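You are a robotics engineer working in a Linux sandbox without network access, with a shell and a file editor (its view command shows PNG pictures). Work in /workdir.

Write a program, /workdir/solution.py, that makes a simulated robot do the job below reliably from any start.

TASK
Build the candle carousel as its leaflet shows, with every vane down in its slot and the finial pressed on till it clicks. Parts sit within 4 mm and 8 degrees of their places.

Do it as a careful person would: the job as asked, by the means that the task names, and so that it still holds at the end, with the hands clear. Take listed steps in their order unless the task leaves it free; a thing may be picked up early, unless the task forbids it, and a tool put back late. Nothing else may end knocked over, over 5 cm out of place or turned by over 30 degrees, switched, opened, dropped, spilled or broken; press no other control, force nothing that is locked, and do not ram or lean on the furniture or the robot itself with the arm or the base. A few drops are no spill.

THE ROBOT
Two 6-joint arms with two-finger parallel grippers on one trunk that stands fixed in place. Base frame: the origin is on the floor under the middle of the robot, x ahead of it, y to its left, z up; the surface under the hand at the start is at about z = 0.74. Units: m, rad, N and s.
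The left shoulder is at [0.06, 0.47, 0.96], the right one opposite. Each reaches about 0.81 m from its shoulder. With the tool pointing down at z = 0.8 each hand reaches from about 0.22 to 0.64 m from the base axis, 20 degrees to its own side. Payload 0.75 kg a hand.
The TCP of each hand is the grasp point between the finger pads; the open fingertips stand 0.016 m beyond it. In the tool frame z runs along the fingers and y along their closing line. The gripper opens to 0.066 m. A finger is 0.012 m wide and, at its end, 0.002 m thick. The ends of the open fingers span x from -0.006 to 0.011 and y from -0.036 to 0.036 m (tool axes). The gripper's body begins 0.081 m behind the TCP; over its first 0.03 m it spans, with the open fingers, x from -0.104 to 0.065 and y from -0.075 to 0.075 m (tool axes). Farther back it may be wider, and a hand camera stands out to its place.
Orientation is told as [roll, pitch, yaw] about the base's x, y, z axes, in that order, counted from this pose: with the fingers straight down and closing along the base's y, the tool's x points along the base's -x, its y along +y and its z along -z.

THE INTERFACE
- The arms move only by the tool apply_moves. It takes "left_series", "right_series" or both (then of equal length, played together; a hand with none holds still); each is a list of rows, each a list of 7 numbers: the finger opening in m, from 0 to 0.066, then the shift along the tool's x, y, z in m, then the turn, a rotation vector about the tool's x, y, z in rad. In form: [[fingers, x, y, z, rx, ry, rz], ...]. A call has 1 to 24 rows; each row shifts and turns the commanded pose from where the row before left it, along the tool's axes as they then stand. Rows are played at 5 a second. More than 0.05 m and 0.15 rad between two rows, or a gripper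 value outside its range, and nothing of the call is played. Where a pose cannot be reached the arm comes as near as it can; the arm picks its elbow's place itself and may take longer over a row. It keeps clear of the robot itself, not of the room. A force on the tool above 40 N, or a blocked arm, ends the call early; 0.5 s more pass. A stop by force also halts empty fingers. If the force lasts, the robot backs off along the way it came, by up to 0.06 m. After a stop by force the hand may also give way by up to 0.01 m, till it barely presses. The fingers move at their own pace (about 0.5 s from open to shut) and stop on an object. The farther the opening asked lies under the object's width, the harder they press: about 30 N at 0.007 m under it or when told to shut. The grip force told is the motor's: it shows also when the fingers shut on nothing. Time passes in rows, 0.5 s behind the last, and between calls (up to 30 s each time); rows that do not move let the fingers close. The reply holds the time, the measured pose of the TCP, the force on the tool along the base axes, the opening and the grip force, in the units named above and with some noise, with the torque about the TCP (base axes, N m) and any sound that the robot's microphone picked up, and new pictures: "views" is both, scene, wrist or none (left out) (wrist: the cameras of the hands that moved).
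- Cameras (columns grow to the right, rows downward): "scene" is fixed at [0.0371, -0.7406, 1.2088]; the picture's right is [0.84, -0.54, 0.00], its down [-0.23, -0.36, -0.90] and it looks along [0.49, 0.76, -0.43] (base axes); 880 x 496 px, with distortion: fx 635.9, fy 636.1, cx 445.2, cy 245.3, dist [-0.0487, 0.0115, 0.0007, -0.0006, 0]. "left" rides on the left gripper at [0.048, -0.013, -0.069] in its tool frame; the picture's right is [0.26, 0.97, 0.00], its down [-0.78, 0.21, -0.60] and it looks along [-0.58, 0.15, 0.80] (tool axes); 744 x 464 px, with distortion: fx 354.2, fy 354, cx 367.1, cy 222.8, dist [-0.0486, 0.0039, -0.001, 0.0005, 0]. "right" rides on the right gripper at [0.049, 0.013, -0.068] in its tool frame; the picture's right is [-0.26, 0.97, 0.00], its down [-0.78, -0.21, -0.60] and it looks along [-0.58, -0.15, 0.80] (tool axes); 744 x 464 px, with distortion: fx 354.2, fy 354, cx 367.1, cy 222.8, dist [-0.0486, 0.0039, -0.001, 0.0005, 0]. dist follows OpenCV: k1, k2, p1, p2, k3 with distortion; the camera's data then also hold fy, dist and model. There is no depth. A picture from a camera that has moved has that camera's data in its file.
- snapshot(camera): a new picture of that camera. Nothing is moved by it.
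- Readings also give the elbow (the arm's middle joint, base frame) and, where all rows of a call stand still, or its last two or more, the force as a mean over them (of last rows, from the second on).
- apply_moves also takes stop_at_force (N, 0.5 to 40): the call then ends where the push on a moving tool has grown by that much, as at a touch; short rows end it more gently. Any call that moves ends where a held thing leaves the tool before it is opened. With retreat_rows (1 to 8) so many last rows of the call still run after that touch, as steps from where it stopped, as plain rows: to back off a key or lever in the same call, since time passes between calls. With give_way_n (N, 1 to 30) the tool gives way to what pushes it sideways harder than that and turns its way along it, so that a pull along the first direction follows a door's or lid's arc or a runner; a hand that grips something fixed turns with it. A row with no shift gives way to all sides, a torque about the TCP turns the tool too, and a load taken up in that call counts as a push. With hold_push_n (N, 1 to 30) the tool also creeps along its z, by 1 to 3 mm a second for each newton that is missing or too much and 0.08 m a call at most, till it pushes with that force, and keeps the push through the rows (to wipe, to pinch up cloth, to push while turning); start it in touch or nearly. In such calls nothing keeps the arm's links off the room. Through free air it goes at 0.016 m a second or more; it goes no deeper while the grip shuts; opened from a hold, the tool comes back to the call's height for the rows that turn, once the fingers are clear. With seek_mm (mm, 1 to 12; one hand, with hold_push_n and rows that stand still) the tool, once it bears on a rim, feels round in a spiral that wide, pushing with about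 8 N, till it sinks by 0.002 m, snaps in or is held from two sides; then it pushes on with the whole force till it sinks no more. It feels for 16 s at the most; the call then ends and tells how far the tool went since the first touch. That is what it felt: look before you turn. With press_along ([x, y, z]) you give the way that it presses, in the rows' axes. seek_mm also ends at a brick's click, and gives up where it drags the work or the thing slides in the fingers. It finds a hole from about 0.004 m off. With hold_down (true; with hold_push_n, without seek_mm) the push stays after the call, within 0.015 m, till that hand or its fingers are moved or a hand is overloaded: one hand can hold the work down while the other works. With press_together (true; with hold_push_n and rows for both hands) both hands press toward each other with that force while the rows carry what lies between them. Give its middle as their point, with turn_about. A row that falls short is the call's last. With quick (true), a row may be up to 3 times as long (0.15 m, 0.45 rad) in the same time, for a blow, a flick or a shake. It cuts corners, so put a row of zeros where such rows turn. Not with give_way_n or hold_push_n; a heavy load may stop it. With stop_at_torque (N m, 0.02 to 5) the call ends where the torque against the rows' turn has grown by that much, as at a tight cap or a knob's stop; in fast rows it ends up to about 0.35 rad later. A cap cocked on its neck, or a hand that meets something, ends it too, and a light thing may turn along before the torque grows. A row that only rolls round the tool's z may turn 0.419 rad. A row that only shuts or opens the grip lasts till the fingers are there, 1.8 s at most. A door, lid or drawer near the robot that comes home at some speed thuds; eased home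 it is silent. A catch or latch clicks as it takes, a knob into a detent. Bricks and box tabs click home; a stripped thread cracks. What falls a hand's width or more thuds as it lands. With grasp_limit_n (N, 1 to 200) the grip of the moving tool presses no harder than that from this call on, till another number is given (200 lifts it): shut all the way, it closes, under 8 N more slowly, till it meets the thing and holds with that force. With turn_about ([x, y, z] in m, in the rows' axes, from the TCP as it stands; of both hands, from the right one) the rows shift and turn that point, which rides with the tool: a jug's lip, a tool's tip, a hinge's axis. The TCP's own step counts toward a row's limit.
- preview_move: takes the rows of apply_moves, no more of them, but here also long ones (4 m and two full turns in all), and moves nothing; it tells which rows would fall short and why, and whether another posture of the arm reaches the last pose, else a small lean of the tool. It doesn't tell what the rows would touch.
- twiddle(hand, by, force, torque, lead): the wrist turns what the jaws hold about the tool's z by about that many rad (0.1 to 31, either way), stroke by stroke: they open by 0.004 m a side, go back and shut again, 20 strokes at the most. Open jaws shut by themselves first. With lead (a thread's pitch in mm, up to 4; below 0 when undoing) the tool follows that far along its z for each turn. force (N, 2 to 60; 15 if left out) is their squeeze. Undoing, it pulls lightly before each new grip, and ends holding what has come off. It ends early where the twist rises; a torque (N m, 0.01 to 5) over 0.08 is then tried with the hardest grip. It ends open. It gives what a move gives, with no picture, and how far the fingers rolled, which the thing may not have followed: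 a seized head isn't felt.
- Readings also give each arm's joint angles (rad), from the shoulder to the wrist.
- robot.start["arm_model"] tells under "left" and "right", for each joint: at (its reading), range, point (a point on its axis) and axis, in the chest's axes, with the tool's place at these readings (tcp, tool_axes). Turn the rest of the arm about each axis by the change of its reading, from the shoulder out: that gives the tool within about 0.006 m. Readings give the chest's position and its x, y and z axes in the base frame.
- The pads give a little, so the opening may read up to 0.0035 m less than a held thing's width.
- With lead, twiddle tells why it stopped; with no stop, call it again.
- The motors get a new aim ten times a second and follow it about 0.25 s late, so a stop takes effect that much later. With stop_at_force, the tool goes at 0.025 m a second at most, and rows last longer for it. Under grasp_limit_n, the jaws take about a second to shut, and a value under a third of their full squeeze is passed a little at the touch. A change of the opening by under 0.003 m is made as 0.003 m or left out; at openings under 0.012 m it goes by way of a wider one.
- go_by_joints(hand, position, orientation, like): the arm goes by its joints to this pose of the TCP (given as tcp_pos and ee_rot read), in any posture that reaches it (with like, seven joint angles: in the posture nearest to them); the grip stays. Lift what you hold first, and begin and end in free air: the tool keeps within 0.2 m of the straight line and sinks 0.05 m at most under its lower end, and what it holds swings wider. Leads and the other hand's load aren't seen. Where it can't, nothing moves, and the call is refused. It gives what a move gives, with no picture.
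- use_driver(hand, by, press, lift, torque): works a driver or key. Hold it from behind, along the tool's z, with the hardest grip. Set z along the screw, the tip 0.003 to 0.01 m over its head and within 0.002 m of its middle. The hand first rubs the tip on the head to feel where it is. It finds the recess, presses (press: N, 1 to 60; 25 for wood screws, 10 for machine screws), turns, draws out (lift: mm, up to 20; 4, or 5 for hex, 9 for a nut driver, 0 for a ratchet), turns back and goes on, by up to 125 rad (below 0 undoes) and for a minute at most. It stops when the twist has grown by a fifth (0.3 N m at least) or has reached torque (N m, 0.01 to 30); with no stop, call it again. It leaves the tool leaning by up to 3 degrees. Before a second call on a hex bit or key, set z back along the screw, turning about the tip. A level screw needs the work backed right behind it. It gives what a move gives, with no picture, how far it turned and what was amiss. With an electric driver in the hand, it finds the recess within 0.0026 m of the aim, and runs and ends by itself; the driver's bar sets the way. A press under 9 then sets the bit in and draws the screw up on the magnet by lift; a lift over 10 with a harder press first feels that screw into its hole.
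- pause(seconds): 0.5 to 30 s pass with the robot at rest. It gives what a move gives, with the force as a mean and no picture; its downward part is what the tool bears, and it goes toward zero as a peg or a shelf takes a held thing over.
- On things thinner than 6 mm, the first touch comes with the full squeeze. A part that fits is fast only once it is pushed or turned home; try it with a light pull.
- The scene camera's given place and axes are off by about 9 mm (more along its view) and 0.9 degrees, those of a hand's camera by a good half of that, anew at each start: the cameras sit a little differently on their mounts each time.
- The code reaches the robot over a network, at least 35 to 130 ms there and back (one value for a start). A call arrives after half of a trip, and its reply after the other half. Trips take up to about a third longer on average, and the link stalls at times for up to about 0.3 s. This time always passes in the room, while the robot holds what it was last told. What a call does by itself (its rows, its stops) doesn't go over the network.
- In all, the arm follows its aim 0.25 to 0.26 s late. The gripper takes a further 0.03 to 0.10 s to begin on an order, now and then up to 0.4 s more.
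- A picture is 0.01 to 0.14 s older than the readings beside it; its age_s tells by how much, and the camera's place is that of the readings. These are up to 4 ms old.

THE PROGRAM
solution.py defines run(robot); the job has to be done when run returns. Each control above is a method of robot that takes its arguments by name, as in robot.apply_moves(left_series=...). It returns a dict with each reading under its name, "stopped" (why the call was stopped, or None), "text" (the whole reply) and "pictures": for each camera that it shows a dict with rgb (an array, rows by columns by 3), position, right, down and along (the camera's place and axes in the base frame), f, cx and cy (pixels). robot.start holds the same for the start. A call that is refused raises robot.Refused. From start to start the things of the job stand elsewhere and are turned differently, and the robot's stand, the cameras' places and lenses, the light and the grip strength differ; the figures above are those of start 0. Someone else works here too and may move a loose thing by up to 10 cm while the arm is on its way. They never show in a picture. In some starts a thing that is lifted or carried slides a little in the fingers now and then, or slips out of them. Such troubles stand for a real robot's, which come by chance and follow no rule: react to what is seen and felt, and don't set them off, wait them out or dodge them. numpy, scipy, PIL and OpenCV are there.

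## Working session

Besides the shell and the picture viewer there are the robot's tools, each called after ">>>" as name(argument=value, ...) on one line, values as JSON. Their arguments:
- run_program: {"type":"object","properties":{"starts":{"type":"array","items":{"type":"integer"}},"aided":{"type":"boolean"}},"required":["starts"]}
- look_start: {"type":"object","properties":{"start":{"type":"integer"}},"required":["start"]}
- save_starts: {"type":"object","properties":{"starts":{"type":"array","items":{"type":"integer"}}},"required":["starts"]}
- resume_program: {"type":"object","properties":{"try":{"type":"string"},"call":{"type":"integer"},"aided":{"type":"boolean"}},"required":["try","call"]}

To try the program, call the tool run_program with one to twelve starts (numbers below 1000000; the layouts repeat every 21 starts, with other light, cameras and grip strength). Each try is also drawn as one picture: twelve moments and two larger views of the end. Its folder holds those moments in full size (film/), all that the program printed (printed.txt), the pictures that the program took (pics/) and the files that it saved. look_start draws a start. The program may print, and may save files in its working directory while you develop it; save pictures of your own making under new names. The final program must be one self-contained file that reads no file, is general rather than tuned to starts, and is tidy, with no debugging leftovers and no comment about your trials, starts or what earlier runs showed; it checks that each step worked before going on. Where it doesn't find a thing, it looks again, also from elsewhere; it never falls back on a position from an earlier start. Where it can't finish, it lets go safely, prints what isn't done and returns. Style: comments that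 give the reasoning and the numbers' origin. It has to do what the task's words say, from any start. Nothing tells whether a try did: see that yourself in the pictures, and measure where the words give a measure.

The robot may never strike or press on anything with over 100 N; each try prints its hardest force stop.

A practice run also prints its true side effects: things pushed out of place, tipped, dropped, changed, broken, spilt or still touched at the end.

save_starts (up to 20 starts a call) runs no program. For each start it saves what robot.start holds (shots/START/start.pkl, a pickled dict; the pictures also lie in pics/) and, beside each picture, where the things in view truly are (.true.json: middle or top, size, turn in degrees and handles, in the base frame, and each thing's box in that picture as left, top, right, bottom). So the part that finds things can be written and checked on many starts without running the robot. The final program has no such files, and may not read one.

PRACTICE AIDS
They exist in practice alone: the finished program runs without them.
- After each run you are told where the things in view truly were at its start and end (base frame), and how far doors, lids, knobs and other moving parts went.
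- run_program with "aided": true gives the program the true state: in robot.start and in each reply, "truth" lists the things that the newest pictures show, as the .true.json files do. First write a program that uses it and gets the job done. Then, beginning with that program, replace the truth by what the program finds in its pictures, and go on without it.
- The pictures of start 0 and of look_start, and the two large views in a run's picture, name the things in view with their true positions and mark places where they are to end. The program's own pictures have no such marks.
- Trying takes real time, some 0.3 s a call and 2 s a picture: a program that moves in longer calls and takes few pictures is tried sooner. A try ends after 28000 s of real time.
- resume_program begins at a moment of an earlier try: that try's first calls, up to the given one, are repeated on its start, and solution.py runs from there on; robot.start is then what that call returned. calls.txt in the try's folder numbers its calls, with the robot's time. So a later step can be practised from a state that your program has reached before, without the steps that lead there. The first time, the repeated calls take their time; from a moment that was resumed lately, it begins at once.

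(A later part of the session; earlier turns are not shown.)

```bash
cd /workdir; cat src/87_hands.py src/75_grips.py src/80_plan.py
```

```text
# ---------------------------------------------------------------------------------------------
# Taking, passing and putting down parts
# ---------------------------------------------------------------------------------------------

def in_hand(body, slide, swivel):
    """How far a held part may be off: the pads centre and align it, but it may slide and swivel."""
    return carried_over(np.array([slide, .6 * MM, slide, .06, swivel, .04]), inv(body.T) @ shift(PADS))


# Slides (m) and swivels (rad) between the pads that are too large for one fit to follow.
SLIDES = shift(PADS) @ twist([np.eye(6)[k] * size * sign for k, size in ((0, .005), (2, .005), (4, .16))
                              for sign in (1, -1, 2, -2)]) @ shift(-PADS)


class Hands(Watch):
    """What the hands do with a part, each time with a check that it worked."""

    def holds(self, hand):
        return self.arms[hand].stance.opening > .4 * MM

    def grip_of(self, part):
        # The pads give by about 1.2 mm.
        return Grips.of(inv(part.T), self.arms[part.hand].stance.opening + 1.2 * MM)

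    def grasp(self, hand, part, grip, goal):
        """Line the open fingers up before a part, slide them over it and shut them."""
        rig, arm, before = self.rig, self.arms[hand], goal @ shift(-BACK_OFF * EZ)
        if norm(between(rig.tool(hand), before)[:2]) > 2 * MM:
            rig.settle(hand, before, PADS, 1.5 * MM, 3)
        try:
            rig.straight(hand, goal, 4 * MM)
            # The table may stop the fingertips early; that does no harm.
            there = rig.settle(hand, goal, PADS, .8 * MM, 5) < (3 if part.hand else 5.5) * MM
            reached = rig.tool(hand)
            # The pads give by up to 3.5 mm; a wider reading means that they sit on something else.
            if not (there and -3.5 * MM < rig.fingers(hand, 0) - grip.width[0] < 1.7 * MM and self.holds(hand)):
                raise Trouble('the fingers did not get the %s' % part.kind.name)
        except Trouble:
            self.let_go(hand, max(grip.opening[0], arm.stance.opening + 6 * MM * (arm.grip == 0)))
            raise
        return reached

    def let_go(self, hand, opening):
        """Open the fingers and draw them back. A stop by force halts them, so they may need telling again."""
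        for _ in range(3):
            with suppress(Trouble):
                self.rig.fingers(hand, opening)
                return self.rig.straight(hand, self.rig.tool(hand) @ shift(-BACK_OFF * EZ), 5 * MM, learn=False)

    def track(self, views, part, slide, swivel, hand=None, others=None, wide=False):
        """Measure how a part lies in its hand, along with other bodies; gives the fitted poses."""
        hand, before, expected = hand or part.hand, part.match, Body(part.shape, part.T)

        def measured(reach=10):
            return self.measure(views, {part: in_hand(part, slide, swivel), **(others or {})}, hand, reach)

        if not self.holds(part.hand):
            raise Trouble('the %s has slipped out' % part.kind.name)
        poses = measured()
        for attempt in range(5 * (wide or part.match < .85 * before)):
            if attempt and part.match > .82:
                break
            # First come slides from the best pose so far, then random poses round the expected one.
            moves = DICE.multivariate_normal(np.zeros(6), in_hand(expected, 3 * MM, .1), 10)
            starts = [*(expected.T @ twist(moves) if attempt % 2 else SLIDES @ part.T)]
            # A vane's tab may only now have come into sight, on the other side than was thought.
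            starts += [part.T @ VANE_FLIP] * (part.shape is VANE and not attempt)
            trials = [Body(part.shape, T, part.hand) for T in starts]
            for trial in trials:
                fit(views, {trial: in_hand(trial, 2 * MM, .08)}, [body for body in self.things if body is not part],
                    16 if attempt else 6, self.arms[hand].stance)
            best = max(trials, key=lambda trial: trial.evidence)
            # A few points more or less prove nothing; one camera alone often sees only a few.
            if best.evidence > part.evidence + 10:
                part.T = best.T
                poses = measured(16 if attempt else 10)
        if part.match < .45:
            raise Trouble('the %s does not lie in the hand as expected' % part.kind.name)
        return poses

    def lift(self, hand, part, grip):
        """Lift a part off its place. One that has jammed in its rack is let go, or the whole mat would come along."""
        rig, low = self.rig, self.rig.tool(hand)
        rig.straight(hand, shift(LIFT * EZ) @ low, 5 * MM, learn=False)
        # A free lift ends less than 4 mm short, or else with less than 10 N.
        if rig.tool(hand)[2, 3] < low[2, 3] + LIFT - 4 * MM and rig.reply[hand + '_ft_force'][2] < -10:
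            rig.straight(hand, low, 5 * MM, learn=False)
            self.release(part, grip.opening[0])
            raise Trouble('the %s is stuck' % part.kind.name)

    def release(self, part, opening):
        """Let go of a part that is not mounted; where it comes to rest has to be looked for."""
        hand = part.hand
        part.T, part.hand = self.rig.tool(hand) @ part.T, None
        self.forget(part)
        self.let_go(hand, opening)

    def crowded(self, part, T, grip, views):
        """Whether open fingers at T would meet another thing. A knock may have shifted the mat with its racks."""
        racks, = self.all_of('racks')
        known = racks.T
        if RACKS.distance(apply(inv(known), part.middle[None]))[0] < .07:
            self.measure(views, {racks: racks.kind.spread(2.5 * MM)}, views[0].hand, 16)
            racks.T = racks.T if racks.evidence > 10 else known
        others = Solids((body.shape, body.T) for body in self.things if body is not part and not body.hand)
        return others.least_gap(gripper_parts(T @ shift(-np.outer((0, .5), BACK_OFF * EZ)), grip.opening[0])).min() < -.7 * MM

    def pick(self, part, hand, grip, T):
        """Take a loose part in a grip, with the tool at about T; False if it lies too far from there."""
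        rig, arm, planned = self.rig, self.arms[hand], part.T
        self.go_home(OTHER[hand])
        rig.fingers(hand, grip.opening[0])
        # It looks from some way off first, in case the part has been moved, and again from near.
        stops = inverse(hand, shift(np.outer((.05, .025, 0), EZ)) @ T @ shift(-np.outer((2, 1.6, 1), BACK_OFF * EZ)))
        fit_for_use = ((awkwardness(arm, stops) < NEVER) & (abs(stops - stops[2]).max(1) < 1)
                       & (self.solids().least_gap(arm_parts(hand, stops, grip.opening[0])) > 12 * MM))
        # What stands level stays so; and its height is known from what it rests on.
        views, spread, up = [], part.kind.spread(2.5 * MM), part.T[2, :3]
        spread[3:5] = np.minimum(spread[3:5], .02 if up[2] > .9999 else 1)
        spread = np.diag(spread ** 2 + 1e-12) - np.pad(np.outer(up, up), (0, 3)) * ((2.5 * MM) ** 2 - (1.1 * MM) ** 2)
        for q in [*stops[:2][fit_for_use[:2]][:1], stops[2]]:
            self.go(hand, q)
            views += rig.look(hand)
            self.measure(views, {part: spread}, hand, 12)
            self.measure(views[-1:], {part: part.kind.spread(.3 * MM)}, hand, 4)
            if part.points > 30 and part.match < .55:
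                self.forget(part)
                raise Trouble('the %s is not where it was' % part.kind.name)
        goal = part.T @ inv(planned) @ T
        if norm(between(T, goal) * (1, 1, 1, .03, .03, .03)) > 8 * MM or self.crowded(part, goal, grip, views):
            return False
        try:
            reached = self.grasp(hand, part, grip, goal)
        except Trouble:
            self.forget(part)
            raise
        part.T, part.hand, self.rest = inv(grip.G[0]) @ grip.open_at[0] @ inv(reached) @ part.T, hand, part.T
        self.lift(hand, part, grip)
        self.track(rig.look(hand), part, 2 * MM, .12, wide=True)
        return True

    def check_grips(self, part, taken):
        if pair_costs(self.grip_of(part), taken)[0] >= NEVER:
            raise Trouble('the %s has slid in the fingers' % part.kind.name)

    def hand_over(self, part, T, held, taken):
        """Pass a part from the grip `held`, with that hand's tool at T, into the grip `taken`."""
        rig, giver, taker = self.rig, part.hand, OTHER[part.hand]
        self.go_home(taker)
        self.go(giver, inverse(giver, T))
        # The two cameras will see the part along the fingers; a look from the side tells its depth.
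        there, wider, views = rig.tool(giver) @ part.T, taken.widened(6 * MM), []
        eyes = [(T @ rig.calibration.eyes[hand])[:3, 3] for hand, T in ((giver, rig.tool(giver)), (taker, there @ taken.G[0]))]
        rig.fingers(taker, OPEN)
        q = self.vantage(taker, apply(there, part.kind.marks), .15, eyes)
        if q is not None and self.go(taker, q, insist=False):
            views = rig.look(taker)
            self.track(views + rig.look(giver), part, 1.5 * MM, .06, taker, wide=True)
            self.check_grips(part, taken)
        taken = wider if pair_costs(held, wider)[0] < pair_costs(held, taken)[0] + .5 else taken
        rig.fingers(taker, taken.opening[0])
        self.go(taker, inverse(taker, rig.tool(giver) @ part.T @ taken.G[0] @ shift(-BACK_OFF * EZ)))
        for view in views:
            view.stances = view.stances | {giver: self.arms[giver].stance}
        poses = self.track(views + rig.look(*HANDS), part, 1 * MM, .04, taker, wide=True)
        self.check_grips(part, taken)
        there = poses[self.arms[giver].stance] @ part.T
        part.T, part.hand = inv(self.grasp(taker, part, taken, there @ taken.G[0])) @ there, taker
        self.let_go(giver, held.opening[0])
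        self.track(rig.look(*HANDS), part, 2 * MM, .12, wide=True)

    def put_down(self, part):
        """Set a held part down on a free and handy place of the mat: upright, as it lay, or else anyhow."""
        rig, hand, held, (mat, deep, wide), n = self.rig, part.hand, self.grip_of(part), self.mat, 1500
        self.go_home(OTHER[hand])
        others, solids = Solids((body.shape, body.T) for body in self.things if not body.hand), self.solids([part])
        pointing_down = tool_turn(0, DICE.uniform(.2, 1, n), DICE.uniform(-np.pi, np.pi, n)) @ part.T
        # A vane cannot stand on its tab.
        for drop, turned_so in itertools.product((0, 7 * MM), [np.eye(4), self.rest, pointing_down][part.shape is VANE:]):
            places = apply(mat, DICE.uniform(-1, 1, (n, 3)) * (deep - .05, wide - .05, 0))
            T = shift(places) @ pose(turn(2, DICE.uniform(-np.pi, np.pi, n)) @ turned_so, np.zeros(3)) @ shift(-part.shape.middle)
            T[:, 2, 3] += mat[2, 3] - apply(T, part.shape.corners)[..., 2].min(1)
            # The arms work best 0.33 to 0.55 m from a shoulder, well away from the carousel and from other parts.
            reach = np.min([norm((places - shoulder)[:, :2]) for shoulder in SHOULDER.values()], 0)
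            gaps = others.gap(part.shape, T, .04)
            costs = np.maximum(abs(reach - .44) - .11, 0) + np.maximum(.2 - norm(places - self.base.T[:3, 3]), 0) - 3 * gaps
            free = (gaps > .012) & (solids.gap(part.shape, shift(.012 * EZ) @ T) > 8 * MM)
            # Should the fingers stick out below it, the part has to drop the last few millimetres.
            T = shift(drop * EZ) @ T[free][np.argsort(costs[free])]
            for some in np.split(T, (25, 100))[:2]:
                if len(some):
                    grips, (tool,) = holding(solids, self.arms[hand], held, part.kind.alike(some), LIFT)
                    if grips.cost[0] < NEVER:
                        self.go(hand, inverse(hand, shift(LIFT * EZ) @ tool))
                        rig.straight(hand, shift(-2 * MM * EZ) @ tool, 3 * MM, learn=False)
                        return self.release(part, held.opening[0])
        raise Trouble('there is no place to put the %s down' % part.kind.name)
# ---------------------------------------------------------------------------------------------
# Ways to hold the parts
# ---------------------------------------------------------------------------------------------

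BACK_OFF = 25 * MM    # how far the open fingers come and go along their own length
PADS = np.array([3, 0, 10]) * MM   # where the pads meet a part, in the tool frame


def resemblance(A, B):
    """1 for equal tool poses, falling to 0 at about 23 mm or 35 degrees between them."""
    return np.maximum(1 - norm(norm((A - B)[..., :3, :] * (1, 0, 1, 30))) / .7, 0)


class Grips:
    """Poses of the tool in a part's frame: `G` as it holds the part and `open_at` before the fingers
    shut. Each has the width between the pads, the opening with which they come, and a cost."""

    def __init__(self, G, open_at, width, opening, cost):
        self.G, self.open_at, self.width, self.opening, self.cost = G, open_at, width, opening, cost

    @classmethod
    def of(cls, G, width, cost=0.):
        G = np.reshape(G, (-1, 4, 4))
        width, cost = (np.broadcast_to(a, len(G)) for a in (width, cost))
        # Openings under 12 mm are not set directly; 4 mm a side are well beyond the arm's scatter.
        return cls(G, G, width, np.clip(width + 8 * MM, 13 * MM, OPEN), cost)

    @classmethod
    def joined(cls, sets):
        return cls(*map(np.concatenate, zip(*[vars(grips).values() for grips in sets])))

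    def __len__(self):
        return len(self.G)

    def __getitem__(self, index):
        return Grips(*[a[np.atleast_1d(index)] for a in vars(self).values()])

    def turned(self, turns):
        """Each grip after each of the turns of the part."""
        return Grips(*[(turns @ a[:, None]).reshape(-1, 4, 4) if a.ndim > 1 else a.repeat(len(turns))
                       for a in vars(self).values()])

    def widened(self, by):
        return Grips(self.G, self.open_at, self.width, np.minimum(self.opening + by, OPEN), self.cost)

    def priced(self, cost):
        return Grips(self.G, self.open_at, self.width, self.opening, np.minimum(cost, NEVER))

    def best(self, count):
        """The cheapest ones, but not many that are alike."""
        chosen, costs = [], self.cost.copy()
        while len(chosen) < count and costs.min(initial=NEVER) < NEVER:
            chosen.append(costs.argmin())
            costs = np.maximum(costs, self.cost + 3 * resemblance(self.G, self.G[chosen[-1]]))
            costs[chosen] = NEVER
        return self[np.array(chosen, int)]

    def room(self, shape):
        """How near the part comes to the open fingers on their way in."""
        part = Solids([(shape, np.eye(4))])
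        return np.min([part.least_gap(gripper_parts(self.open_at @ shift(-back * BACK_OFF * EZ), self.opening))
                       for back in (0, .5, 1)], 0)

    def skewed(self, count, most):
        """Grips that come up to so many degrees askew; a light part swings into line as the pads shut."""
        grips = self[DICE.integers(len(self), size=count)]
        skews = unit(DICE.normal(size=(count, 3)) * (1, .5, 1)) * DICE.uniform(8, most, (count, 1)) * DEG
        grips.open_at = grips.G @ shift(PADS) @ pose(rotation(skews), np.zeros(3)) @ shift(-PADS)
        grips.opening = np.minimum(grips.opening + DICE.uniform(.005, .03, count) * norm(skews), OPEN)
        grips.cost = grips.cost + .5 + 8 * norm(skews) ** 2
        return grips


def pinches(point, width, cost, T=np.eye(4), sides=(0,), depths=(9,), step=7.5):
    """Grips that close on a point (mm) along the y axis of T, coming from all round that axis;
    `depths` are the point's z in the tool frame, where the fingers end at 16."""
    roll, side, depth = grid(np.arange(0, 360, step) * DEG, np.array(sides) * DEG, depths)
    G = shift(np.array(point) * MM) @ T @ turn(1, roll) @ turn(2, side) @ shift(-np.outer(depth, MM * EZ) - PADS * EX)
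    return Grips.of(G, width * MM, cost + .15 * (depth - 9))


def grips_on(shape, *spots):
    """Those of the pinches in which nothing but the pads meets the part, even if they are a little off."""
    grips, part = Grips.joined(spots), Solids([(shape, np.eye(4))])
    grips, points = grips[grips.room(shape) > .9 * MM], np.vstack([shape.edges[:, :3], shape.skin[:, :3]])
    touch = np.zeros(len(grips))
    for off in np.array([(0, 0, 0), (0, 0, 2), (1, 0, 1), (-1, 0, 1)]) * MM:
        touch = np.minimum(touch, part.least_gap(gripper_parts(grips.G @ shift(off), grips.width)))
        for finger, poses in finger_poses(grips.G @ shift(off), grips.width):
            touch = np.minimum(touch, [finger.distance(apply(inv(T), points)).min() for T in poses])
    return grips[touch > -.55 * MM]


BOTH = (0, 180)
ON_BLADE = pose(BLADE @ turn(0, 90 * DEG), np.zeros(3))
GRIPS = {
    'platter': grips_on(PLATTER, *[pinches((0, 0, z), 6, cost, turn(2, a * DEG), step=15)
                                   for z, cost in ((100, 0), (70, .2), (140, .6)) for a in range(0, 120, 15)]),
    'tree': grips_on(TREE, pinches((0, 0, 16.5), 26, 0, depths=(9, 12)), pinches((0, 0, 4.5), 16.8, 1, depths=(11.5,)),
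                     pinches((0, 0, 28.5), 20.8, 2.5, depths=(11,)), pinches((0, 0, 40.5), 14.8, 3, depths=(11,))),
    'post': grips_on(POST, pinches((0, 0, 88), 15, .1), pinches((0, 0, 60), 15, 0), pinches((0, 0, 10), 24, 1)),
    'beam': grips_on(BEAM, *[pinches((0, y, 5), 22, y / 40, turn(2, 90 * DEG), BOTH, (11, 13)) for y in (0, 25, 50)]),
    'taper': grips_on(TAPER, *[pinches((0, 0, z), 12.8, cost, depths=(9, 12)) for z, cost in ((54, 0), (60, .4), (32, .1), (10, 1))]),
    'hub': grips_on(HUB, pinches((0, 0, 12), 54, 0, turn(2, 90 * DEG), BOTH)),
    'vane': grips_on(VANE, *[pinches((x, 0, 10.5), 6.2, cost, sides=BOTH, depths=(9.5, 12)) for x, cost in ((2.5, 0), (1, .2))],
                     pinches((0, 0, -6.5), 4.1, 1.5, sides=BOTH, depths=(11,), step=15),
                     pinches((8.5, 0, 8.85), 17.7, 1.5, turn(0, 90 * DEG), BOTH, (13,), 15),
                     *[pinches((x, 0, 11.9), 2.2, x / 60, ON_BLADE, BOTH, (11,)) for x in (32, 50, 68)]),
    'finial': grips_on(FINIAL, pinches((0, 0, 30), 18.2, 0, depths=(10, 12.5)), pinches((0, 0, 5), 14.2, .5, depths=(12,))),
}
# More ways to get a vane off the table: by its blade's rim, by its block lengthwise, or from edge to edge.
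RIM_GRIPS = grips_on(VANE, pinches((4.6, 0, 3), 18.2, 1.5, turn(2, 90 * DEG), BOTH, (11, 13), 15), *[
    pinches(apply(BLADE, np.array([x, side * y, 0])), 2.2, 1.5, ON_BLADE, BOTH, (11,), 15)
    for x, y in ((40, 5), (56, 8), (70, 11), (80, 0)) for side in {1, -np.sign(y) or 1}])
EDGE_GRIPS = grips_on(VANE, *[pinches((x, 0, 11.9), 2 * np.interp(x + 5, *BLADE_OUTLINE.T), 4.5, pose(BLADE, np.zeros(3)),
                                      BOTH, (11, 13.5), 15) for x in (24, 40, 56, 66)])
# ---------------------------------------------------------------------------------------------
# Planning: which hand takes a part how, and whether it has to change hands on its way
# ---------------------------------------------------------------------------------------------

LIFT = 30 * MM     # a part is lifted straight up by this much
HOVER = 12 * MM    # and brought to this height above what it goes onto
HANDOVER = 3.      # the cost of changing hands


def holding(solids, arm, grips, poses, rise, brush=0.):
    """The grips, priced with the least cost of holding a part in one of the poses (coming or
    going with open fingers, and rising or sinking with the part); and the tool's poses then.
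    The poses are the same for all grips, or one row of them for each."""
    T = poses @ grips.open_at[:, None]
    steps = [(0, 0), (0, 1), (1, 0), (.5, 0), (0, .5)]

    def posture(T, back, up):
        return inverse(arm.hand, shift(up * rise * EZ) @ T @ shift(-back * BACK_OFF * EZ))

    # The postures are judged first; a wrist that lies this low would put the palm into the table.
    costs = np.where(T[..., 2, 3] - .1 * T[..., 2, 2] > TABLE + .04, 0, NEVER)
    for back, up in steps[:3]:
        alive = costs < NEVER
        q = posture(T[alive], back, up)
        if back == up:
            there = np.zeros(costs.shape + (6,))
            there[alive] = q
        costs[alive] = np.maximum(costs[alive], awkwardness(arm, q) + NEVER * (abs(q - there[alive]).max(1) > .7))
    # Then the clearances, for each grip only as long as it may still gain by another pose.
    order, totals = np.argsort(costs, 1), np.full(costs.shape, NEVER)
    for some in np.split(order, (2, 6, 16), axis=1):
        i, j = np.nonzero(np.take_along_axis(costs, some, 1) < totals.min(1, keepdims=True) - .3)
        j, gaps = some[i, j], np.full(len(i), ROOMY)
        for back, up in steps:
            opening = (grips.width if up else grips.opening)[i]
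            gaps = np.minimum(gaps, solids.least_gap(arm_parts(arm.hand, posture(T[i, j], back, up), opening)))
            i, j, gaps = (a[tightness(gaps, brush) < NEVER] for a in (i, j, gaps))
        totals[i, j] = costs[i, j] + tightness(gaps, brush)
    return grips.priced(grips.cost + totals.min(1)), T[np.arange(len(T)), totals.argmin(1)]


def pair_costs(held, grips):
    """The cost of coming into each of the grips while the other hand has the part in `held`."""
    D = inv(held.G[0]) @ grips.G
    # The hands need room for their bodies; so they have to come from different sides.
    apart = np.arccos(np.clip(D[:, 2, 2], -1, 1))
    alive, gaps = np.nonzero(apart > 55 * DEG)[0], np.full(len(grips), ROOMY)
    giver = Solids((shape, T) for opening, back in ((held.width, 0), (held.opening, 0), (held.opening, BACK_OFF))
                   for shape, T, _ in gripper_parts(shift(-back * EZ), opening[0]))
    for back in (0, BACK_OFF):
        parts = gripper_parts(D[alive] @ shift(-back * EZ), grips.opening[alive])
        gaps[alive] = np.minimum(gaps[alive], giver.least_gap(parts[::-1]))
        alive = alive[gaps[alive] > 2 * MM]
    costs = np.full(len(grips), NEVER)
    costs[alive] = tightness(gaps[alive] - 1.2 * MM) + grips.cost[alive] + held.cost[0] + HANDOVER
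    return costs


class Route:
    """Plans the way of one part to one of the seats, past solids among which it isn't counted.
    Tool poses like the `shunned` ones, in which something has gone wrong, cost more. The table ends
    about at x = `edge`."""

    def __init__(self, arms, kind, solids, seats, depth, shunned, edge):
        self.arms, self.kind, self.solids, self.seats, self.rise = arms, kind, solids, seats, depth + HOVER
        self.shunned, self.edge = shunned, edge
        self.turns = kind.turns[::1 if kind.fold else 8]
        self.grips, self.known_ends, self.known_stands = GRIPS[kind.name], {}, {}

    def holding(self, hand, grips, *where):
        grips, T = holding(self.solids, self.arms[hand], grips, *where)
        return grips.priced(grips.cost + sum(2 * resemblance(T, S) for S in self.shunned)), T

    def picks(self, hand, part, skew):
        """The best grips in which a hand can take the part up, coming up to so many degrees askew."""
        grips, poses = Grips.joined([self.grips] + [RIM_GRIPS] * (part.shape is VANE)), self.kind.alike(part.T)
        # What stands in a rack or on a peg cannot swing into line, and would jam.
        skewed = skew > 0 and not (part.shape in (VANE, TAPER, POST) and part.T[2, 2] > .97)
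        found = [self.holding(hand, Grips.joined([grips] + [EDGE_GRIPS] * (skewed and part.shape is VANE)), poses, LIFT)[0]]
        for _ in range(4 * skewed):
            tried = self.holding(hand, grips.skewed(20000, skew), DICE.choice(poses, (20000, 1)), LIFT)[0]
            tried = tried[np.argsort(tried.cost)[:np.clip((tried.cost < NEVER).sum(), 1, 2000)]]
            found.append(tried.priced(tried.cost + NEVER * (tried.room(part.shape) < 2 * MM)))
            if found[-1].cost.min() < 3.5 or tried.cost.min() >= NEVER:
                break
        return Grips.joined(found).best(100)

    def tool_for(self, hand, grip, part):
        return self.holding(hand, grip, self.kind.alike(part.T), LIFT)[1][0]

    def mounting(self, hand, grips):
        # A part that is held far from its axis swivels between the pads at the least push.
        costs = grips.cost + .5 * (norm((grips.G @ shift(PADS))[:, :2, 3]) / .045) ** 4
        # A cup behind the frame may lie at the end of the reach; there a finger may brush a post, which stands firm.
        return self.holding(hand, Grips.of(grips.G, grips.width, costs), self.kind.alike(self.seats), self.rise,
                            3.5 * MM * (self.kind.shape is TAPER))

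    def ends(self, hand):
        """The best grips in which a hand can mount the part."""
        if hand not in self.known_ends:
            self.known_ends[hand] = self.mounting(hand, self.grips)[0].best(24)
        return self.known_ends[hand]

    def stands(self, hand):
        """Random tool poses in which a hand can hold out a part to the other one, with their costs."""
        if hand not in self.known_stands:
            side, n = np.sign(SHOULDER[hand][1]), 12000
            T = shift(DICE.uniform((self.edge + .06, -.22, .84), (.56, .22, 1.12), (n, 3))) @ tool_turn(
                side * DICE.uniform(-2.4, .3, n), np.arccos(DICE.uniform(-.6, 1, n)), DICE.uniform(-np.pi, np.pi, n))
            q, away = inverse(hand, T), inverse(hand, T @ shift(-BACK_OFF * EZ))
            # What slips from a low hold, well away from the table's edge, stays on the table.
            costs = (awkwardness(self.arms[hand], np.array([q, away])).max(0) + 4 * (T[:, 2, 3] - .84)
                     + 12 * np.maximum(self.edge + .14 - T[:, 0, 3], 0))
            good = np.nonzero(costs < 2.5)[0]
            self.known_stands[hand] = T[good], costs[good]
        return self.known_stands[hand]

    def meeting(self, hand, held, taken):
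        """The cost and the giver's tool pose for passing the part from one grip into another."""
        T, costs = self.stands(hand)
        U = T @ inv(held.G[0]) @ taken.G[0]
        q, p = inverse(hand, T), [inverse(OTHER[hand], U @ shift(-back * EZ)) for back in (0, BACK_OFF)]
        costs = costs + awkwardness(self.arms[OTHER[hand]], np.array(p)).max(0) + NEVER * (abs(p[0] - p[1]).max(1) > .5)
        order = np.argsort(costs)[:40]
        order = order[costs[order] < NEVER]
        load = Body(self.kind.shape, inv(held.G[0]))
        order = order[self.solids.least_gap(arm_parts(hand, q[order], held.opening[0], load)) >= ROOMY]
        order = order[self.solids.least_gap(arm_parts(OTHER[hand], p[0][order], taken.opening[0])) >= ROOMY]
        for k in order[:4]:
            giver, taker = arm_parts(hand, q[k], 0.), arm_parts(OTHER[hand], np.array(p)[:, k], 0.)
            if min(Solids(part[:2] for part in giver[3:]).least_gap(taker).min(),
                   Solids(part[:2] for part in giver).least_gap(taker[3:]).min()) >= ROOMY:
                return costs[k], T[k]
        return NEVER, None

    def by_one_handover(self, hand, held):
        """Chains of grips with their costs, leaving out that of the meetings."""
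        ends = self.ends(OTHER[hand]).turned(self.turns)
        costs = np.array([pair_costs(held[a], ends) for a in range(len(held))])
        for a, b in zip(*np.unravel_index(np.argsort(costs, None), costs.shape)):
            yield costs[a, b], (held[a], ends[b])

    def by_two_handovers(self, hand, held):
        turns, ends = self.turns, self.ends(hand).best(8)
        relay = self.grips.best(150 if self.kind.fold else 50).turned(turns)
        if len(ends):
            first, second = (np.array([pair_costs(grips[k], relay) for k in range(len(grips))]) for grips in (held, ends))
            first, second = (costs.reshape(len(costs), -1, len(turns)).swapaxes(0, 1) for costs in (first, second))
            total = first.min((1, 2)) + second.min((1, 2))
            for c in np.argsort(total):
                (a, s), (b, t) = (np.unravel_index(costs[c].argmin(), costs.shape[1:]) for costs in (first, second))
                last = ends[b].turned(turns[None, s] @ inv(turns[t]))
                yield total[c], (held[a], relay[c * len(turns) + s], last)

    def plan(self, sources):
        """The cheapest way on from the grips that each hand has or can get.

        Gives the cost, the hand, its chain of grips and the giver's tool pose at the first handover."""
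        best = NEVER, None, (), None
        for hand, held in sources.items():
            direct = held.priced(self.mounting(hand, held)[0].cost).best(1)
            if len(direct) and direct.cost[0] < best[0]:
                best = direct.cost[0], hand, (direct,), None
        for count, chains, most in ((1, self.by_one_handover, 16), (2, self.by_two_handovers, 8)):
            for hand, held in sources.items():
                if len(held) and held.cost.min() + count * (HANDOVER + 1) < best[0]:
                    for cost, chain in itertools.islice(chains(hand, held.best(most)), 60):
                        if cost + count >= best[0]:
                            break
                        meetings = []
                        for giver, a, b in zip((hand, OTHER[hand]), chain, chain[1:]):
                            if cost < best[0]:
                                meetings.append(self.meeting(giver, a, b))
                                cost += meetings[-1][0]
                        if cost < best[0]:
                            best = cost, hand, chain, meetings[0][1]
        return best
```

```bash
cd /workdir; cat src/85_watch.py src/35_parts.py
```

```text
# ---------------------------------------------------------------------------------------------
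# Keeping track of the room
# ---------------------------------------------------------------------------------------------

# Postures of the left arm that show the table from many sides with every joint at varied angles,
# which the calibration needs; the hand stays 0.2 m above the table. The right arm mirrors them.
SURVEY = np.array([
    [-.92, -.09, 1.85, .46, 1.55, 1.01], [.3, .07, 1.84, -.74, 1.56, .5], [-.29, .08, 1.67, .13, 1.08, 2.19],
    [-.41, .46, 1.01, -.18, 1.57, 2.26], [-.8, .47, 1.21, .7, 1.21, 2.07], [-.78, .31, 1.3, -.08, 1.36, 2.62],
    [.09, .09, 1.82, -.76, 1.06, -1.62], [-.81, -.49, 2.4, .64, .59, -2.2], [-.9, .09, 1.66, .05, .87, -1.07]])
# In these orders the arms are never in each other's way.
SURVEYS = {'left': SURVEY, 'right': SURVEY[[0, 8, 4, 7, 6, 2, 5, 3, 1]] * (-1, 1, 1, -1, 1, -1)}
# The part of the table that the arms can work on, a little above its top.
GROUND = np.stack(grid(np.linspace(.2, .78, 20), np.linspace(-.52, .52, 35), [TABLE + .02]), -1)


def upright(T):
    return pose(swing(T[:3, 2], EZ) @ T[:3, :3], T[:3, 3])


def lay_to_rest(body, mat):
    """Put right what pictures leave open: no part stands on its tip, and what nearly stands, stands."""
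    name, up = body.kind.name, body.T[2, 2]
    if name == 'beam' and abs(body.T[2, 0]) > .8:
        return
    if name == 'beam':
        body.T = body.T @ turned(5, 1, 180 * (up < 0))[0]
    elif up < -.9 and not body.kind.fold:
        body.T = body.T @ body.kind.likes[1]
    elif up < -.9 and name == 'vane' and body.T[2, 3] > TABLE + .036:
        # It stands in a rack, which hides its tab; blade and block are much the same upside down.
        body.T = body.T @ VANE_FLIP
    if body.T[2, 2] > np.cos((54 if name == 'beam' and abs(body.T[2, 1]) < .03 else 9) * DEG) and name != 'vane':
        middle = shift(body.shape.middle)
        body.T = upright(body.T @ middle) @ inv(middle)
        # A taper's foot is hidden in its rack, where it stands on the mat.
        body.T[2, 3] = max(body.T[2, 3], mat[2, 3] - 1 * MM if name == 'taper' else 0)


def support_spread(support):
    """The base stays put; platter and hub spin freely and rock a little on their pins."""
    rock, spin = (.008, .01) if support.kind.fixed else (.015, .08)
    return np.array([1.5 * MM, 1.5 * MM, 1.5 * MM, rock, rock, spin])


class Watch:
    """The rig, and what it knows of the things around it."""

    def __init__(self, robot):
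        self.rig, self.things, self.around, self.zones = Rig(robot), [], [], []
        self.arms, self.mounted, self.lost, self.losses, self.base = self.rig.arms, {}, [], [], None
        # Till the base is found, the mat may be anywhere within reach.
        self.mat = shift([.49, 0, TABLE + 8 * MM]), .29, .52

    def load(self, hand):
        return next((body for body in self.things if body.hand == hand), None)

    def all_of(self, name):
        return [body for body in self.things if body.kind.name == name]

    def loose(self, name):
        return [body for body in self.all_of(name) if body not in self.mounted]

    def solids(self, without=(), arms=(), zones=None):
        """Everything that stands in the room, the zones, and the given arms with what they hold."""
        placed = [(body.shape, body.pose(self.rig.stances))
                  for body in self.things + self.lost + self.around + (self.zones if zones is None else zones)
                  if body not in without and body.hand in (None, *arms)]
        for hand in arms:
            placed += [part[:2] for part in arm_parts(hand, self.rig.joints(hand), self.arms[hand].stance.opening)]
        return Solids(placed)

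    def go(self, hand, goal, insist=True, zones=()):
        """Take an arm to a posture, round whatever is in its way; tells whether there was a way."""
        start, arm = self.rig.joints(hand), self.arms[hand]
        if travel(start, goal) < 3 * MM:
            return True
        # It keeps out of all zones but those in which it begins or ends.
        ends = arm_parts(hand, np.array([start, goal]), arm.stance.opening, self.load(hand))
        zones = [zone for zone in [*self.zones, *zones] if Solids([(zone.shape, zone.T)]).least_gap(ends).min() > 0]
        for caution in (1, .6, .35, .15) if insist else (1,):
            way = find_way(arm, start, goal, self.solids((), [OTHER[hand]], zones), arm.stance.opening, self.load(hand), caution)
            if way:
                with suppress(*[Trouble] * (not insist)):
                    self.rig.follow({hand: paced(start, *way)})
                    return True
        if insist:
            raise Trouble('there is no clear way for the %s arm' % hand)
        return False

    def rise_above(self, hand, zone):
        """Take an arm out of a zone upwards, with as little of a move to the side as may be."""
        arm, T, n = self.arms[hand], self.rig.tool(hand), 400
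        back = DICE.random((n, 1)) ** 2 * unit(SHOULDER[hand] - T[:3, 3]) * (.15, .15, 0)
        ways = np.vstack([np.zeros(3), back + DICE.uniform(0, .25, (n, 1)) * EZ])
        q = inverse(hand, shift(ways) @ T)
        gaps = self.solids((), [OTHER[hand]], [zone]).least_gap(arm_parts(hand, q, arm.stance.opening, self.load(hand)))
        costs = awkwardness(arm, q) + 5 * travel(q, q[0]) + 20 * norm(ways[:, :2]) + NEVER * (gaps < ROOMY)
        if gaps[0] < ROOMY and costs.min() < NEVER:
            self.go(hand, q[costs.argmin()], insist=False)

    def go_home(self, hand):
        if travel(self.rig.joints(hand), HOME[hand]) > .03:
            self.go(hand, HOME[hand])

    def vantage(self, hand, P, distance, seen_from=(), coming=()):
        """A posture from which a hand's camera sees most of the points P, from a new side; it
        leaves room for the shapes that are `coming`. None if there is no such posture."""
        arm, n, point = self.arms[hand], 6000, P.mean(0)
        azimuth, rise = DICE.uniform(-np.pi, np.pi, n), DICE.uniform(15, 80, n) * DEG
        far = distance * DICE.uniform(.9, 1.9, n)
        # The points are put a little above the picture's middle, clear of the camera's own fingers.
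        eyes = (shift(point) @ turn(2, azimuth) @ turn(1, rise + np.pi / 2) @ shift(-np.outer(far, EZ))
                @ turn(2, DICE.uniform(-np.pi, np.pi, n)) @ turn(0, -.15))
        q = inverse(hand, eyes @ inv(self.rig.calibration.eyes[hand]))
        costs = awkwardness(arm, q) + 2 * far / distance + .7 * travel(q, self.rig.joints(hand))
        for eye in seen_from:
            apart = angle_between(eyes[:, :3, 3] - point, eye - point)
            costs += 4 * (1 - np.sin(apart)) ** 2 / len(seen_from) ** .5
        solids = Solids(self.solids(arms=[OTHER[hand]]).placed + list(coming))
        order = np.argsort(costs)[:min(250, (costs < NEVER).sum())]
        order = order[solids.least_gap(arm_parts(hand, q[order], arm.stance.opening, self.load(hand))) >= ROOMY][:30]
        screens = [(shape, T, 0.) for shape, T in solids.placed[:len(solids.placed) - len(coming)]]
        for k in order:
            costs[k] += 6 * (1 - unhidden(P, eyes[k, :3, 3], screens).mean())
        return q[order[costs[order].argmin()]] if len(order) else None

    def survey(self):
        """Look round with both arms, calibrate them and find the kit."""
        rig = self.rig
        views = [rig.view(hand, rig.robot.start['pictures'][hand]) for hand in HANDS]
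        for k in range(len(SURVEY) + 1):
            ends = {hand: (rig.joints(hand), np.vstack([SURVEYS[hand], HOME[hand]])[k]) for hand in HANDS}
            count = int(max(max(travel(a, b) / .033, abs(b - a).sum() / .12) for a, b in ends.values())) + 4
            along = .5 - .5 * np.cos(np.linspace(0, np.pi, count + 1)[1:, None])
            rig.follow({hand: a + (b - a) * along for hand, (a, b) in ends.items()})
            views += rig.look(*HANDS * (k < len(SURVEY)))
        rig.calibration.adjust(views, feature_tracks(views))
        rig.note(rig.reply)
        self.find_kit(views)

    def find_kit(self, views):
        self.around, self.zones = surroundings(*self.mat, self.rig.calibration.cloud)
        self.search(views, 1)
        if not self.things:
            raise Trouble('the base is not to be seen')
        self.base = base = self.things[0]
        # The base is the same after half a turn; the racks tell which way round the mat lies.
        base.T = pose(turn(2, wrap(heading(base.T[:3, 0]), np.pi)), base.T[:3, 3])
        options = [Body(RACKS, T, kind=KINDS['racks']) for T in base.kind.alike(base.T)]
        for racks in options:
            fit(views, {racks: racks.kind.spread(2 * MM) * (1, 1, .3, 1, 1, 1)}, [base], 8)
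        self.things.append(racks := max(options, key=lambda racks: racks.match))
        self.mounted[base] = None
        self.mat = pose(upright(racks.T), base.T[:3, 3]) @ shift(MAT_MIDDLE), *MAT_HALVES
        self.around, self.zones = surroundings(*self.mat, self.rig.calibration.cloud)
        self.detect(views, GROUND, .62)
        self.search(views, sum(kind.count for kind in KINDS.values()))

    def missing(self):
        return [name for name, kind in KINDS.items() if len(self.all_of(name)) < kind.count]

    def detect(self, views, P, least):
        """Add what is missing of the kit, as far as the views show it over the points P."""
        volume = Volume(views, (*P.min(0)[:2] - .03, TABLE - .009), (*P.max(0)[:2] + .03, .9),
                        [body for body in self.things if body.hand is None], self.mat)
        for name in self.missing() if self.base else ['base']:
            kind, standing = KINDS[name], [body for body in self.things if body.hand is None]
            for body in find(volume, views, kind, kind.count - len(self.all_of(name)), standing, least):
                lay_to_rest(body, self.mat[0])
                self.things.append(body)

    def forget(self, body):
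        """A part is not where it was thought to be. Till it is found, the arms keep clear of that place."""
        self.lost.append(Body(body.shape, body.pose(self.rig.stances)))
        self.losses.append((body.kind, self.lost[-1].middle))
        self.things.remove(body)
        self.mounted.pop(body, None)
        for rider in [rider for rider, support in self.mounted.items() if support is body]:
            self.forget(rider)

    def look_round(self, P, views, times=3):
        """Add to the views till they show nearly all of the points P so many times, from near."""
        def shown(view):
            eye = view.T[:3, 3]
            screens = view.grippers() + [(body.shape, body.pose(view.stances), 0.) for body in self.things if not body.hand]
            return view.contains(view.project(P), 20) & (norm(P - eye) < .38) & unhidden(P, eye, screens)

        # What is missing may stand anywhere; the arms keep above it.
        tops = [max(KINDS[name].shape.corners[:, 2].max(), .07) for name in self.missing() if not KINDS[name].fixed]
        unseen = [block((-1, 1), (-1, 1), (-.02, max(tops) + 5 * MM), self.mat[0])] if tops else []
        for hand, zone in itertools.product(HANDS, unseen):
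            self.rise_above(hand, zone)
        near, lack = norm(P[:, None] - P) < .1, np.full(len(P), float(times)) - sum(map(shown, views))
        while (need := near @ np.maximum(lack, 0)).max() > .3 * near.sum(1).max():
            patch = near[need.argmax()]
            middle = P[patch].mean(0)
            eyes = [view.T[:3, 3] for view in best_views(views, P[patch], times)]
            # What no camera gets to see is given up after a few tries.
            lack[patch] -= .5
            for hand in sorted(HANDS, key=lambda hand: norm(SHOULDER[hand] - middle) + .3 * bool(self.load(hand))):
                q = self.vantage(hand, P[patch], .19, eyes, [(zone.shape, zone.T) for zone in unseen])
                if q is not None and self.go(hand, q, False, unseen):
                    views += self.rig.look(hand)
                    lack -= shown(views[-1]) * np.where(patch, .5, 1)
                    break

    def search(self, views, count):
        """Look till so many things are known: where some were lost, then farther and farther round."""
        for radius, times, least in ((.13, 4, .7), (.26, 3, .68), (99, 0, .7), (99, 4, .58)):
            away = norm(GROUND[:, None, :2] - np.reshape([body.middle[:2] for body in self.lost], (-1, 2))).min(1, initial=9)
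            P = GROUND[away < radius]
            if len(P) and len(self.things) < count and self.missing():
                self.look_round(P, views, times)
                self.recheck(views)
                self.detect(views, GROUND[away < radius + .06], least)
        self.lost = []

    def look_closer(self, parts):
        views = []
        for part in parts:
            self.look_round(apply(part.T, part.kind.marks), views)
        self.recheck(views)

    def recheck(self, views):
        """Put right the loose parts that the views show, and forget those that are not there."""
        for body in [body for body in self.things if not (body in self.mounted or body.hand or body.kind.fixed)]:
            seen = refine(views, body.kind, [body.T], [other for other in self.things if other is not body], 2.5 * MM)
            if seen.points > 80 and seen.match > .62:
                body.T = seen.T
                lay_to_rest(body, self.mat[0])
            elif seen.points > 120 and seen.match < .45:
                self.forget(body)

    def riders(self, support):
        """The trees on the platter and the vanes in the hub hide much of it, but show how it has spun."""
        return [body for body, below in self.mounted.items() if below is support and body.shape in (TREE, VANE)]

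    def measure(self, views, spreads, hand, reach=8):
        """Fit bodies for the use of one arm as it stands; what is mounted on them moves along."""
        before = {body: body.T for body in spreads}
        poses = fit(views, spreads, self.things, reach, self.arms[hand].stance,
                    [(rider, body) for body in spreads for rider in self.riders(body)])
        for body, T in before.items():
            if not body.kind.fold:
                # A round part's turn about its axis means nothing, and must not make a hand turn.
                body.T = pose(swing(T[:3, 2], body.T[:3, 2]) @ T[:3, :3], body.T[:3, 3])
            self.move_riders(body, body.T @ inv(T))
        return poses

    def relocate(self, support, views, hand):
        """Find the platter or the hub again when it may have spun farther than one fit follows."""
        def fitted(angle):
            self.place(support, start @ turn(2, angle))
            self.measure(views, {support: 2 * support_spread(support)}, hand, 12)
            # Unless the pictures clearly say otherwise, it has hardly spun.
            found = support.points * (support.match - .35) * (.8 - .1 * abs(angle) if abs(angle) > .1 else 1)
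            return found if support.match > .55 else -abs(angle), support.T, support.match, support.points

        # Its sides look alike; only riders tell them apart, unless these too are evenly spread.
        start, side = support.T, 360 // support.kind.fold
        spots = apply(inv(start), np.reshape([rider.T[:3, 3] for rider in self.riders(support)], (-1, 3)))
        period = next(angle for angle in range(side, 361, side)
                      if all(norm(spots - spot).min() < 8 * MM for spot in apply(turn(2, angle * DEG), spots)))
        results = [fitted(0)]
        results += map(fitted, wrap(np.arange(0, period, 15 if support.match < .62 else side)[1:] * DEG, period * DEG))
        _, T, support.match, support.points = max(results, key=lambda result: result[0])
        self.place(support, T)

    def place(self, body, T):
        self.move_riders(body, T @ inv(body.T))
        body.T = T

    def move_riders(self, body, move):
        for rider, support in self.mounted.items():
            if support is body:
                rider.T = move @ rider.T
                self.move_riders(rider, move)
# ---------------------------------------------------------------------------------------------
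# The kit and the gripper, in millimetres as measured in calibrated pictures. A part's z axis
# points up when it is mounted, and its origin is the middle of the face that it rests on then.
# ---------------------------------------------------------------------------------------------

def peg(radius, foot, top, at=(0, 0, 0), colour=CREAM):
    return Turned(colour, [(0, foot), (radius, foot), (radius, top - 2.1), (radius - 1.35, top), (0, top)], at, 1.2)


def slot_rim(T):
    return apply(T, np.array([[-4.9, -2.3, 0], [4.9, -2.3, 0], [4.9, 2.3, 0], [-4.9, 2.3, 0]]))


POST_PLACES = circle(82, 16, n=2, start=90 * DEG)
CUP_PLACES = circle(84, 18, n=4, start=45 * DEG)
TREE_PLACES = circle(36, 5, n=3)
SLOT_PLACES = turn(2, np.arange(6) * 60 * DEG) @ shift([17, 0, 22])

BASE = Shape(
    Turned(WALNUT, [(0, 0), (105.9, 0), (105.9, 12), (101.9, 16), (0, 16)], step=2),
    Turned(BRASS, [(0, 16), (8, 16), (8, 19), (0, 19)]), peg(2.8, 19, 42, colour=STEEL),
    *[peg(4.05, 16, 32, (x, y, 0)) for x, y, _ in POST_PLACES],
    *[Turned(BRASS, [(0, 16), (15, 16), (15, 18), (9.6, 18), (9.6, 30), (6.7, 30), (6.7, 18)], (x, y, 0))
      for x, y, _ in CUP_PLACES])
PLATTER = Shape(
    Turned(WHITE, [(3, 5), (3, 0), (54, 0), (54, 5), (0, 5)]),
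    Turned(ORANGE, [(0, 5), (9, 5), (9, 33.3), (4, 39.4), (0, 39.4)]),
    Turned(STEEL, [(0, 39.4), (3, 39.4), (3, 162), (1, 165), (0, 165)]),
    *[peg(2.95, 5, 15.2, (x, y, 0)) for x, y, _ in TREE_PLACES])
TREE = Shape(
    Turned(ORANGE, [(3.2, 8), (3.2, 0), (8.4, 0), (8.4, 12), (0, 12)]),
    Turned(GREEN, [(0, 12), (13, 12), (13, 20.8), (7.5, 27.9), (10.4, 27.9), (5, 39.9), (7.4, 39.9), (.6, 56), (0, 56)]))
POST = Shape(Turned(ORANGE, [
    (4.3, 10), (4.3, 0), (12, 0), (12, 17), (7, 23.7), (9.4, 33.3), (7.5, 49.6), (7.5, 99.8), (9.5, 110), (7, 117),
    (10, 121), (10, 125), (3.9, 125), (3.9, 137.1), (1.9, 140), (0, 140)]))
BEAM = Shape(
    Solid(WALNUT, box((-11, 11), (-95, 95), (0, 10))),
    *[Hole(WALNUT, circle(4.6, 10, (0, y))) for y in (-82, 0, 82)],
    *[Hole(WALNUT, circle(4.6, 0, (0, y))[::-1], -EZ) for y in (-82, 0, 82)])
TAPER = Shape(Turned(RED, [(0, 0), (6.4, 0), (6.4, 64), (2, 72), (0, 72)]))
HUB = Shape(
    Solid(RED, np.vstack([circle(31.2, z, n=6, start=30 * DEG) for z in (0, 22)])), peg(3, 22, 30),
    *[Hole(RED, slot_rim(T)) for T in SLOT_PLACES])
BLADE = shift([0, 0, 11.9]) @ turn(0, 28 * DEG)
BLADE_OUTLINE = np.array([(11.2, 4.9), (71, 18.2), (75.6, 16.8), (85, 5.8), (86.7, 2)])
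VANE = Shape(
    Solid(CREAM, box((-4.5, 13.7), (-3.1, 3.1), (0, 17.7))),
    Solid(CREAM, np.vstack([box((-4.65, 4.65), (-2.05, 2.05), (0, -11.5)), box((-3.5, 3.5), (-1, 1), (-13.1,))])),
    Solid(CREAM, apply(BLADE, np.vstack([box((x,), (-w, w), (-1.1, 1.1)) for x, w in BLADE_OUTLINE]))))
FINIAL = Shape(Turned(BRASS, [
    (3.3, 8), (3.3, 0), (7.1, 0), (7.1, 9), (5.2, 20), (9.1, 25.5), (9.1, 34.4), (3.3, 39.4), (.4, 48.2), (0, 48.2)],
    step=1.2))
# The mat, the racks for vanes and tapers and the pegs for the posts are one piece with the base, and share its frame.
RACKS = Shape(
    *[Solid(ORANGE, box((x - 12, x + 12), (160, 340), (0, 16)), 2) for x in (-185, -35)],
    Solid(ORANGE, box((-200, -170), (-340, -150), (0, 14)), 2), *[peg(4.05, 0, 16, (-110, y, 0)) for y in (-170, -230)])
MAT_MIDDLE, MAT_HALVES = np.array([-38, 0, 0]) * MM, (185 * MM, 366 * MM)

# One finger when shut. Its inner face leans away from the tip by 0.1 mm for each mm.
FINGER_TIP = box((-2, 8), (0, 1.5), (16,))
FINGER_MIDDLE = box((-19, 16.9), (4.7, 22.1), (-30,))
FINGER_ROOT = np.vstack([box((-28, 30), (6, 29), (-52,)), box((-23, 23), (5, 30), (-74,))])
FINGERS = [Shape(Solid(BLACK, np.vstack([FINGER_TIP, FINGER_MIDDLE]) * [1, side, 1]),
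                 Solid(BLACK, np.vstack([FINGER_MIDDLE, FINGER_ROOT]) * [1, side, 1], 3)) for side in (1, -1)]
# Rail, motor, bracket, its case, wrist; the hand camera comes last, as it doesn't hide its own view.
PALM_BOXES = [((-39, 26), (-77, 77), (-100, -72)), ((-42, 20), (-46, 46), (-138, -100)),
              ((-70, -42), (-24, 24), (-138, -114)), ((-118, -70), (-26, 26), (-139, -92)),
              ((-27, 27), (-27, 27), (-228, -138)), ((26, 66), (-30, 30), (-94, -64))]
PALM = Shape(*[Solid(BLACK, box(*b), 4) for b in PALM_BOXES], feelers=512)
# Upper arm and forearm, in the frames after the second and third joint.
LINKS = {1: Shape(Solid(BLACK, box((-25, 80), (-45, 45), (170, 325)), 8), feelers=128),
         2: Shape(Solid(BLACK, box((-25, 25), (-35, 35), (-25, 290)), 8), feelers=128)}


def finger_poses(T, opening):
    return [(finger, T @ shift(np.multiply.outer(opening, side / 2 * EY))) for finger, side in zip(FINGERS, (1, -1))]
```

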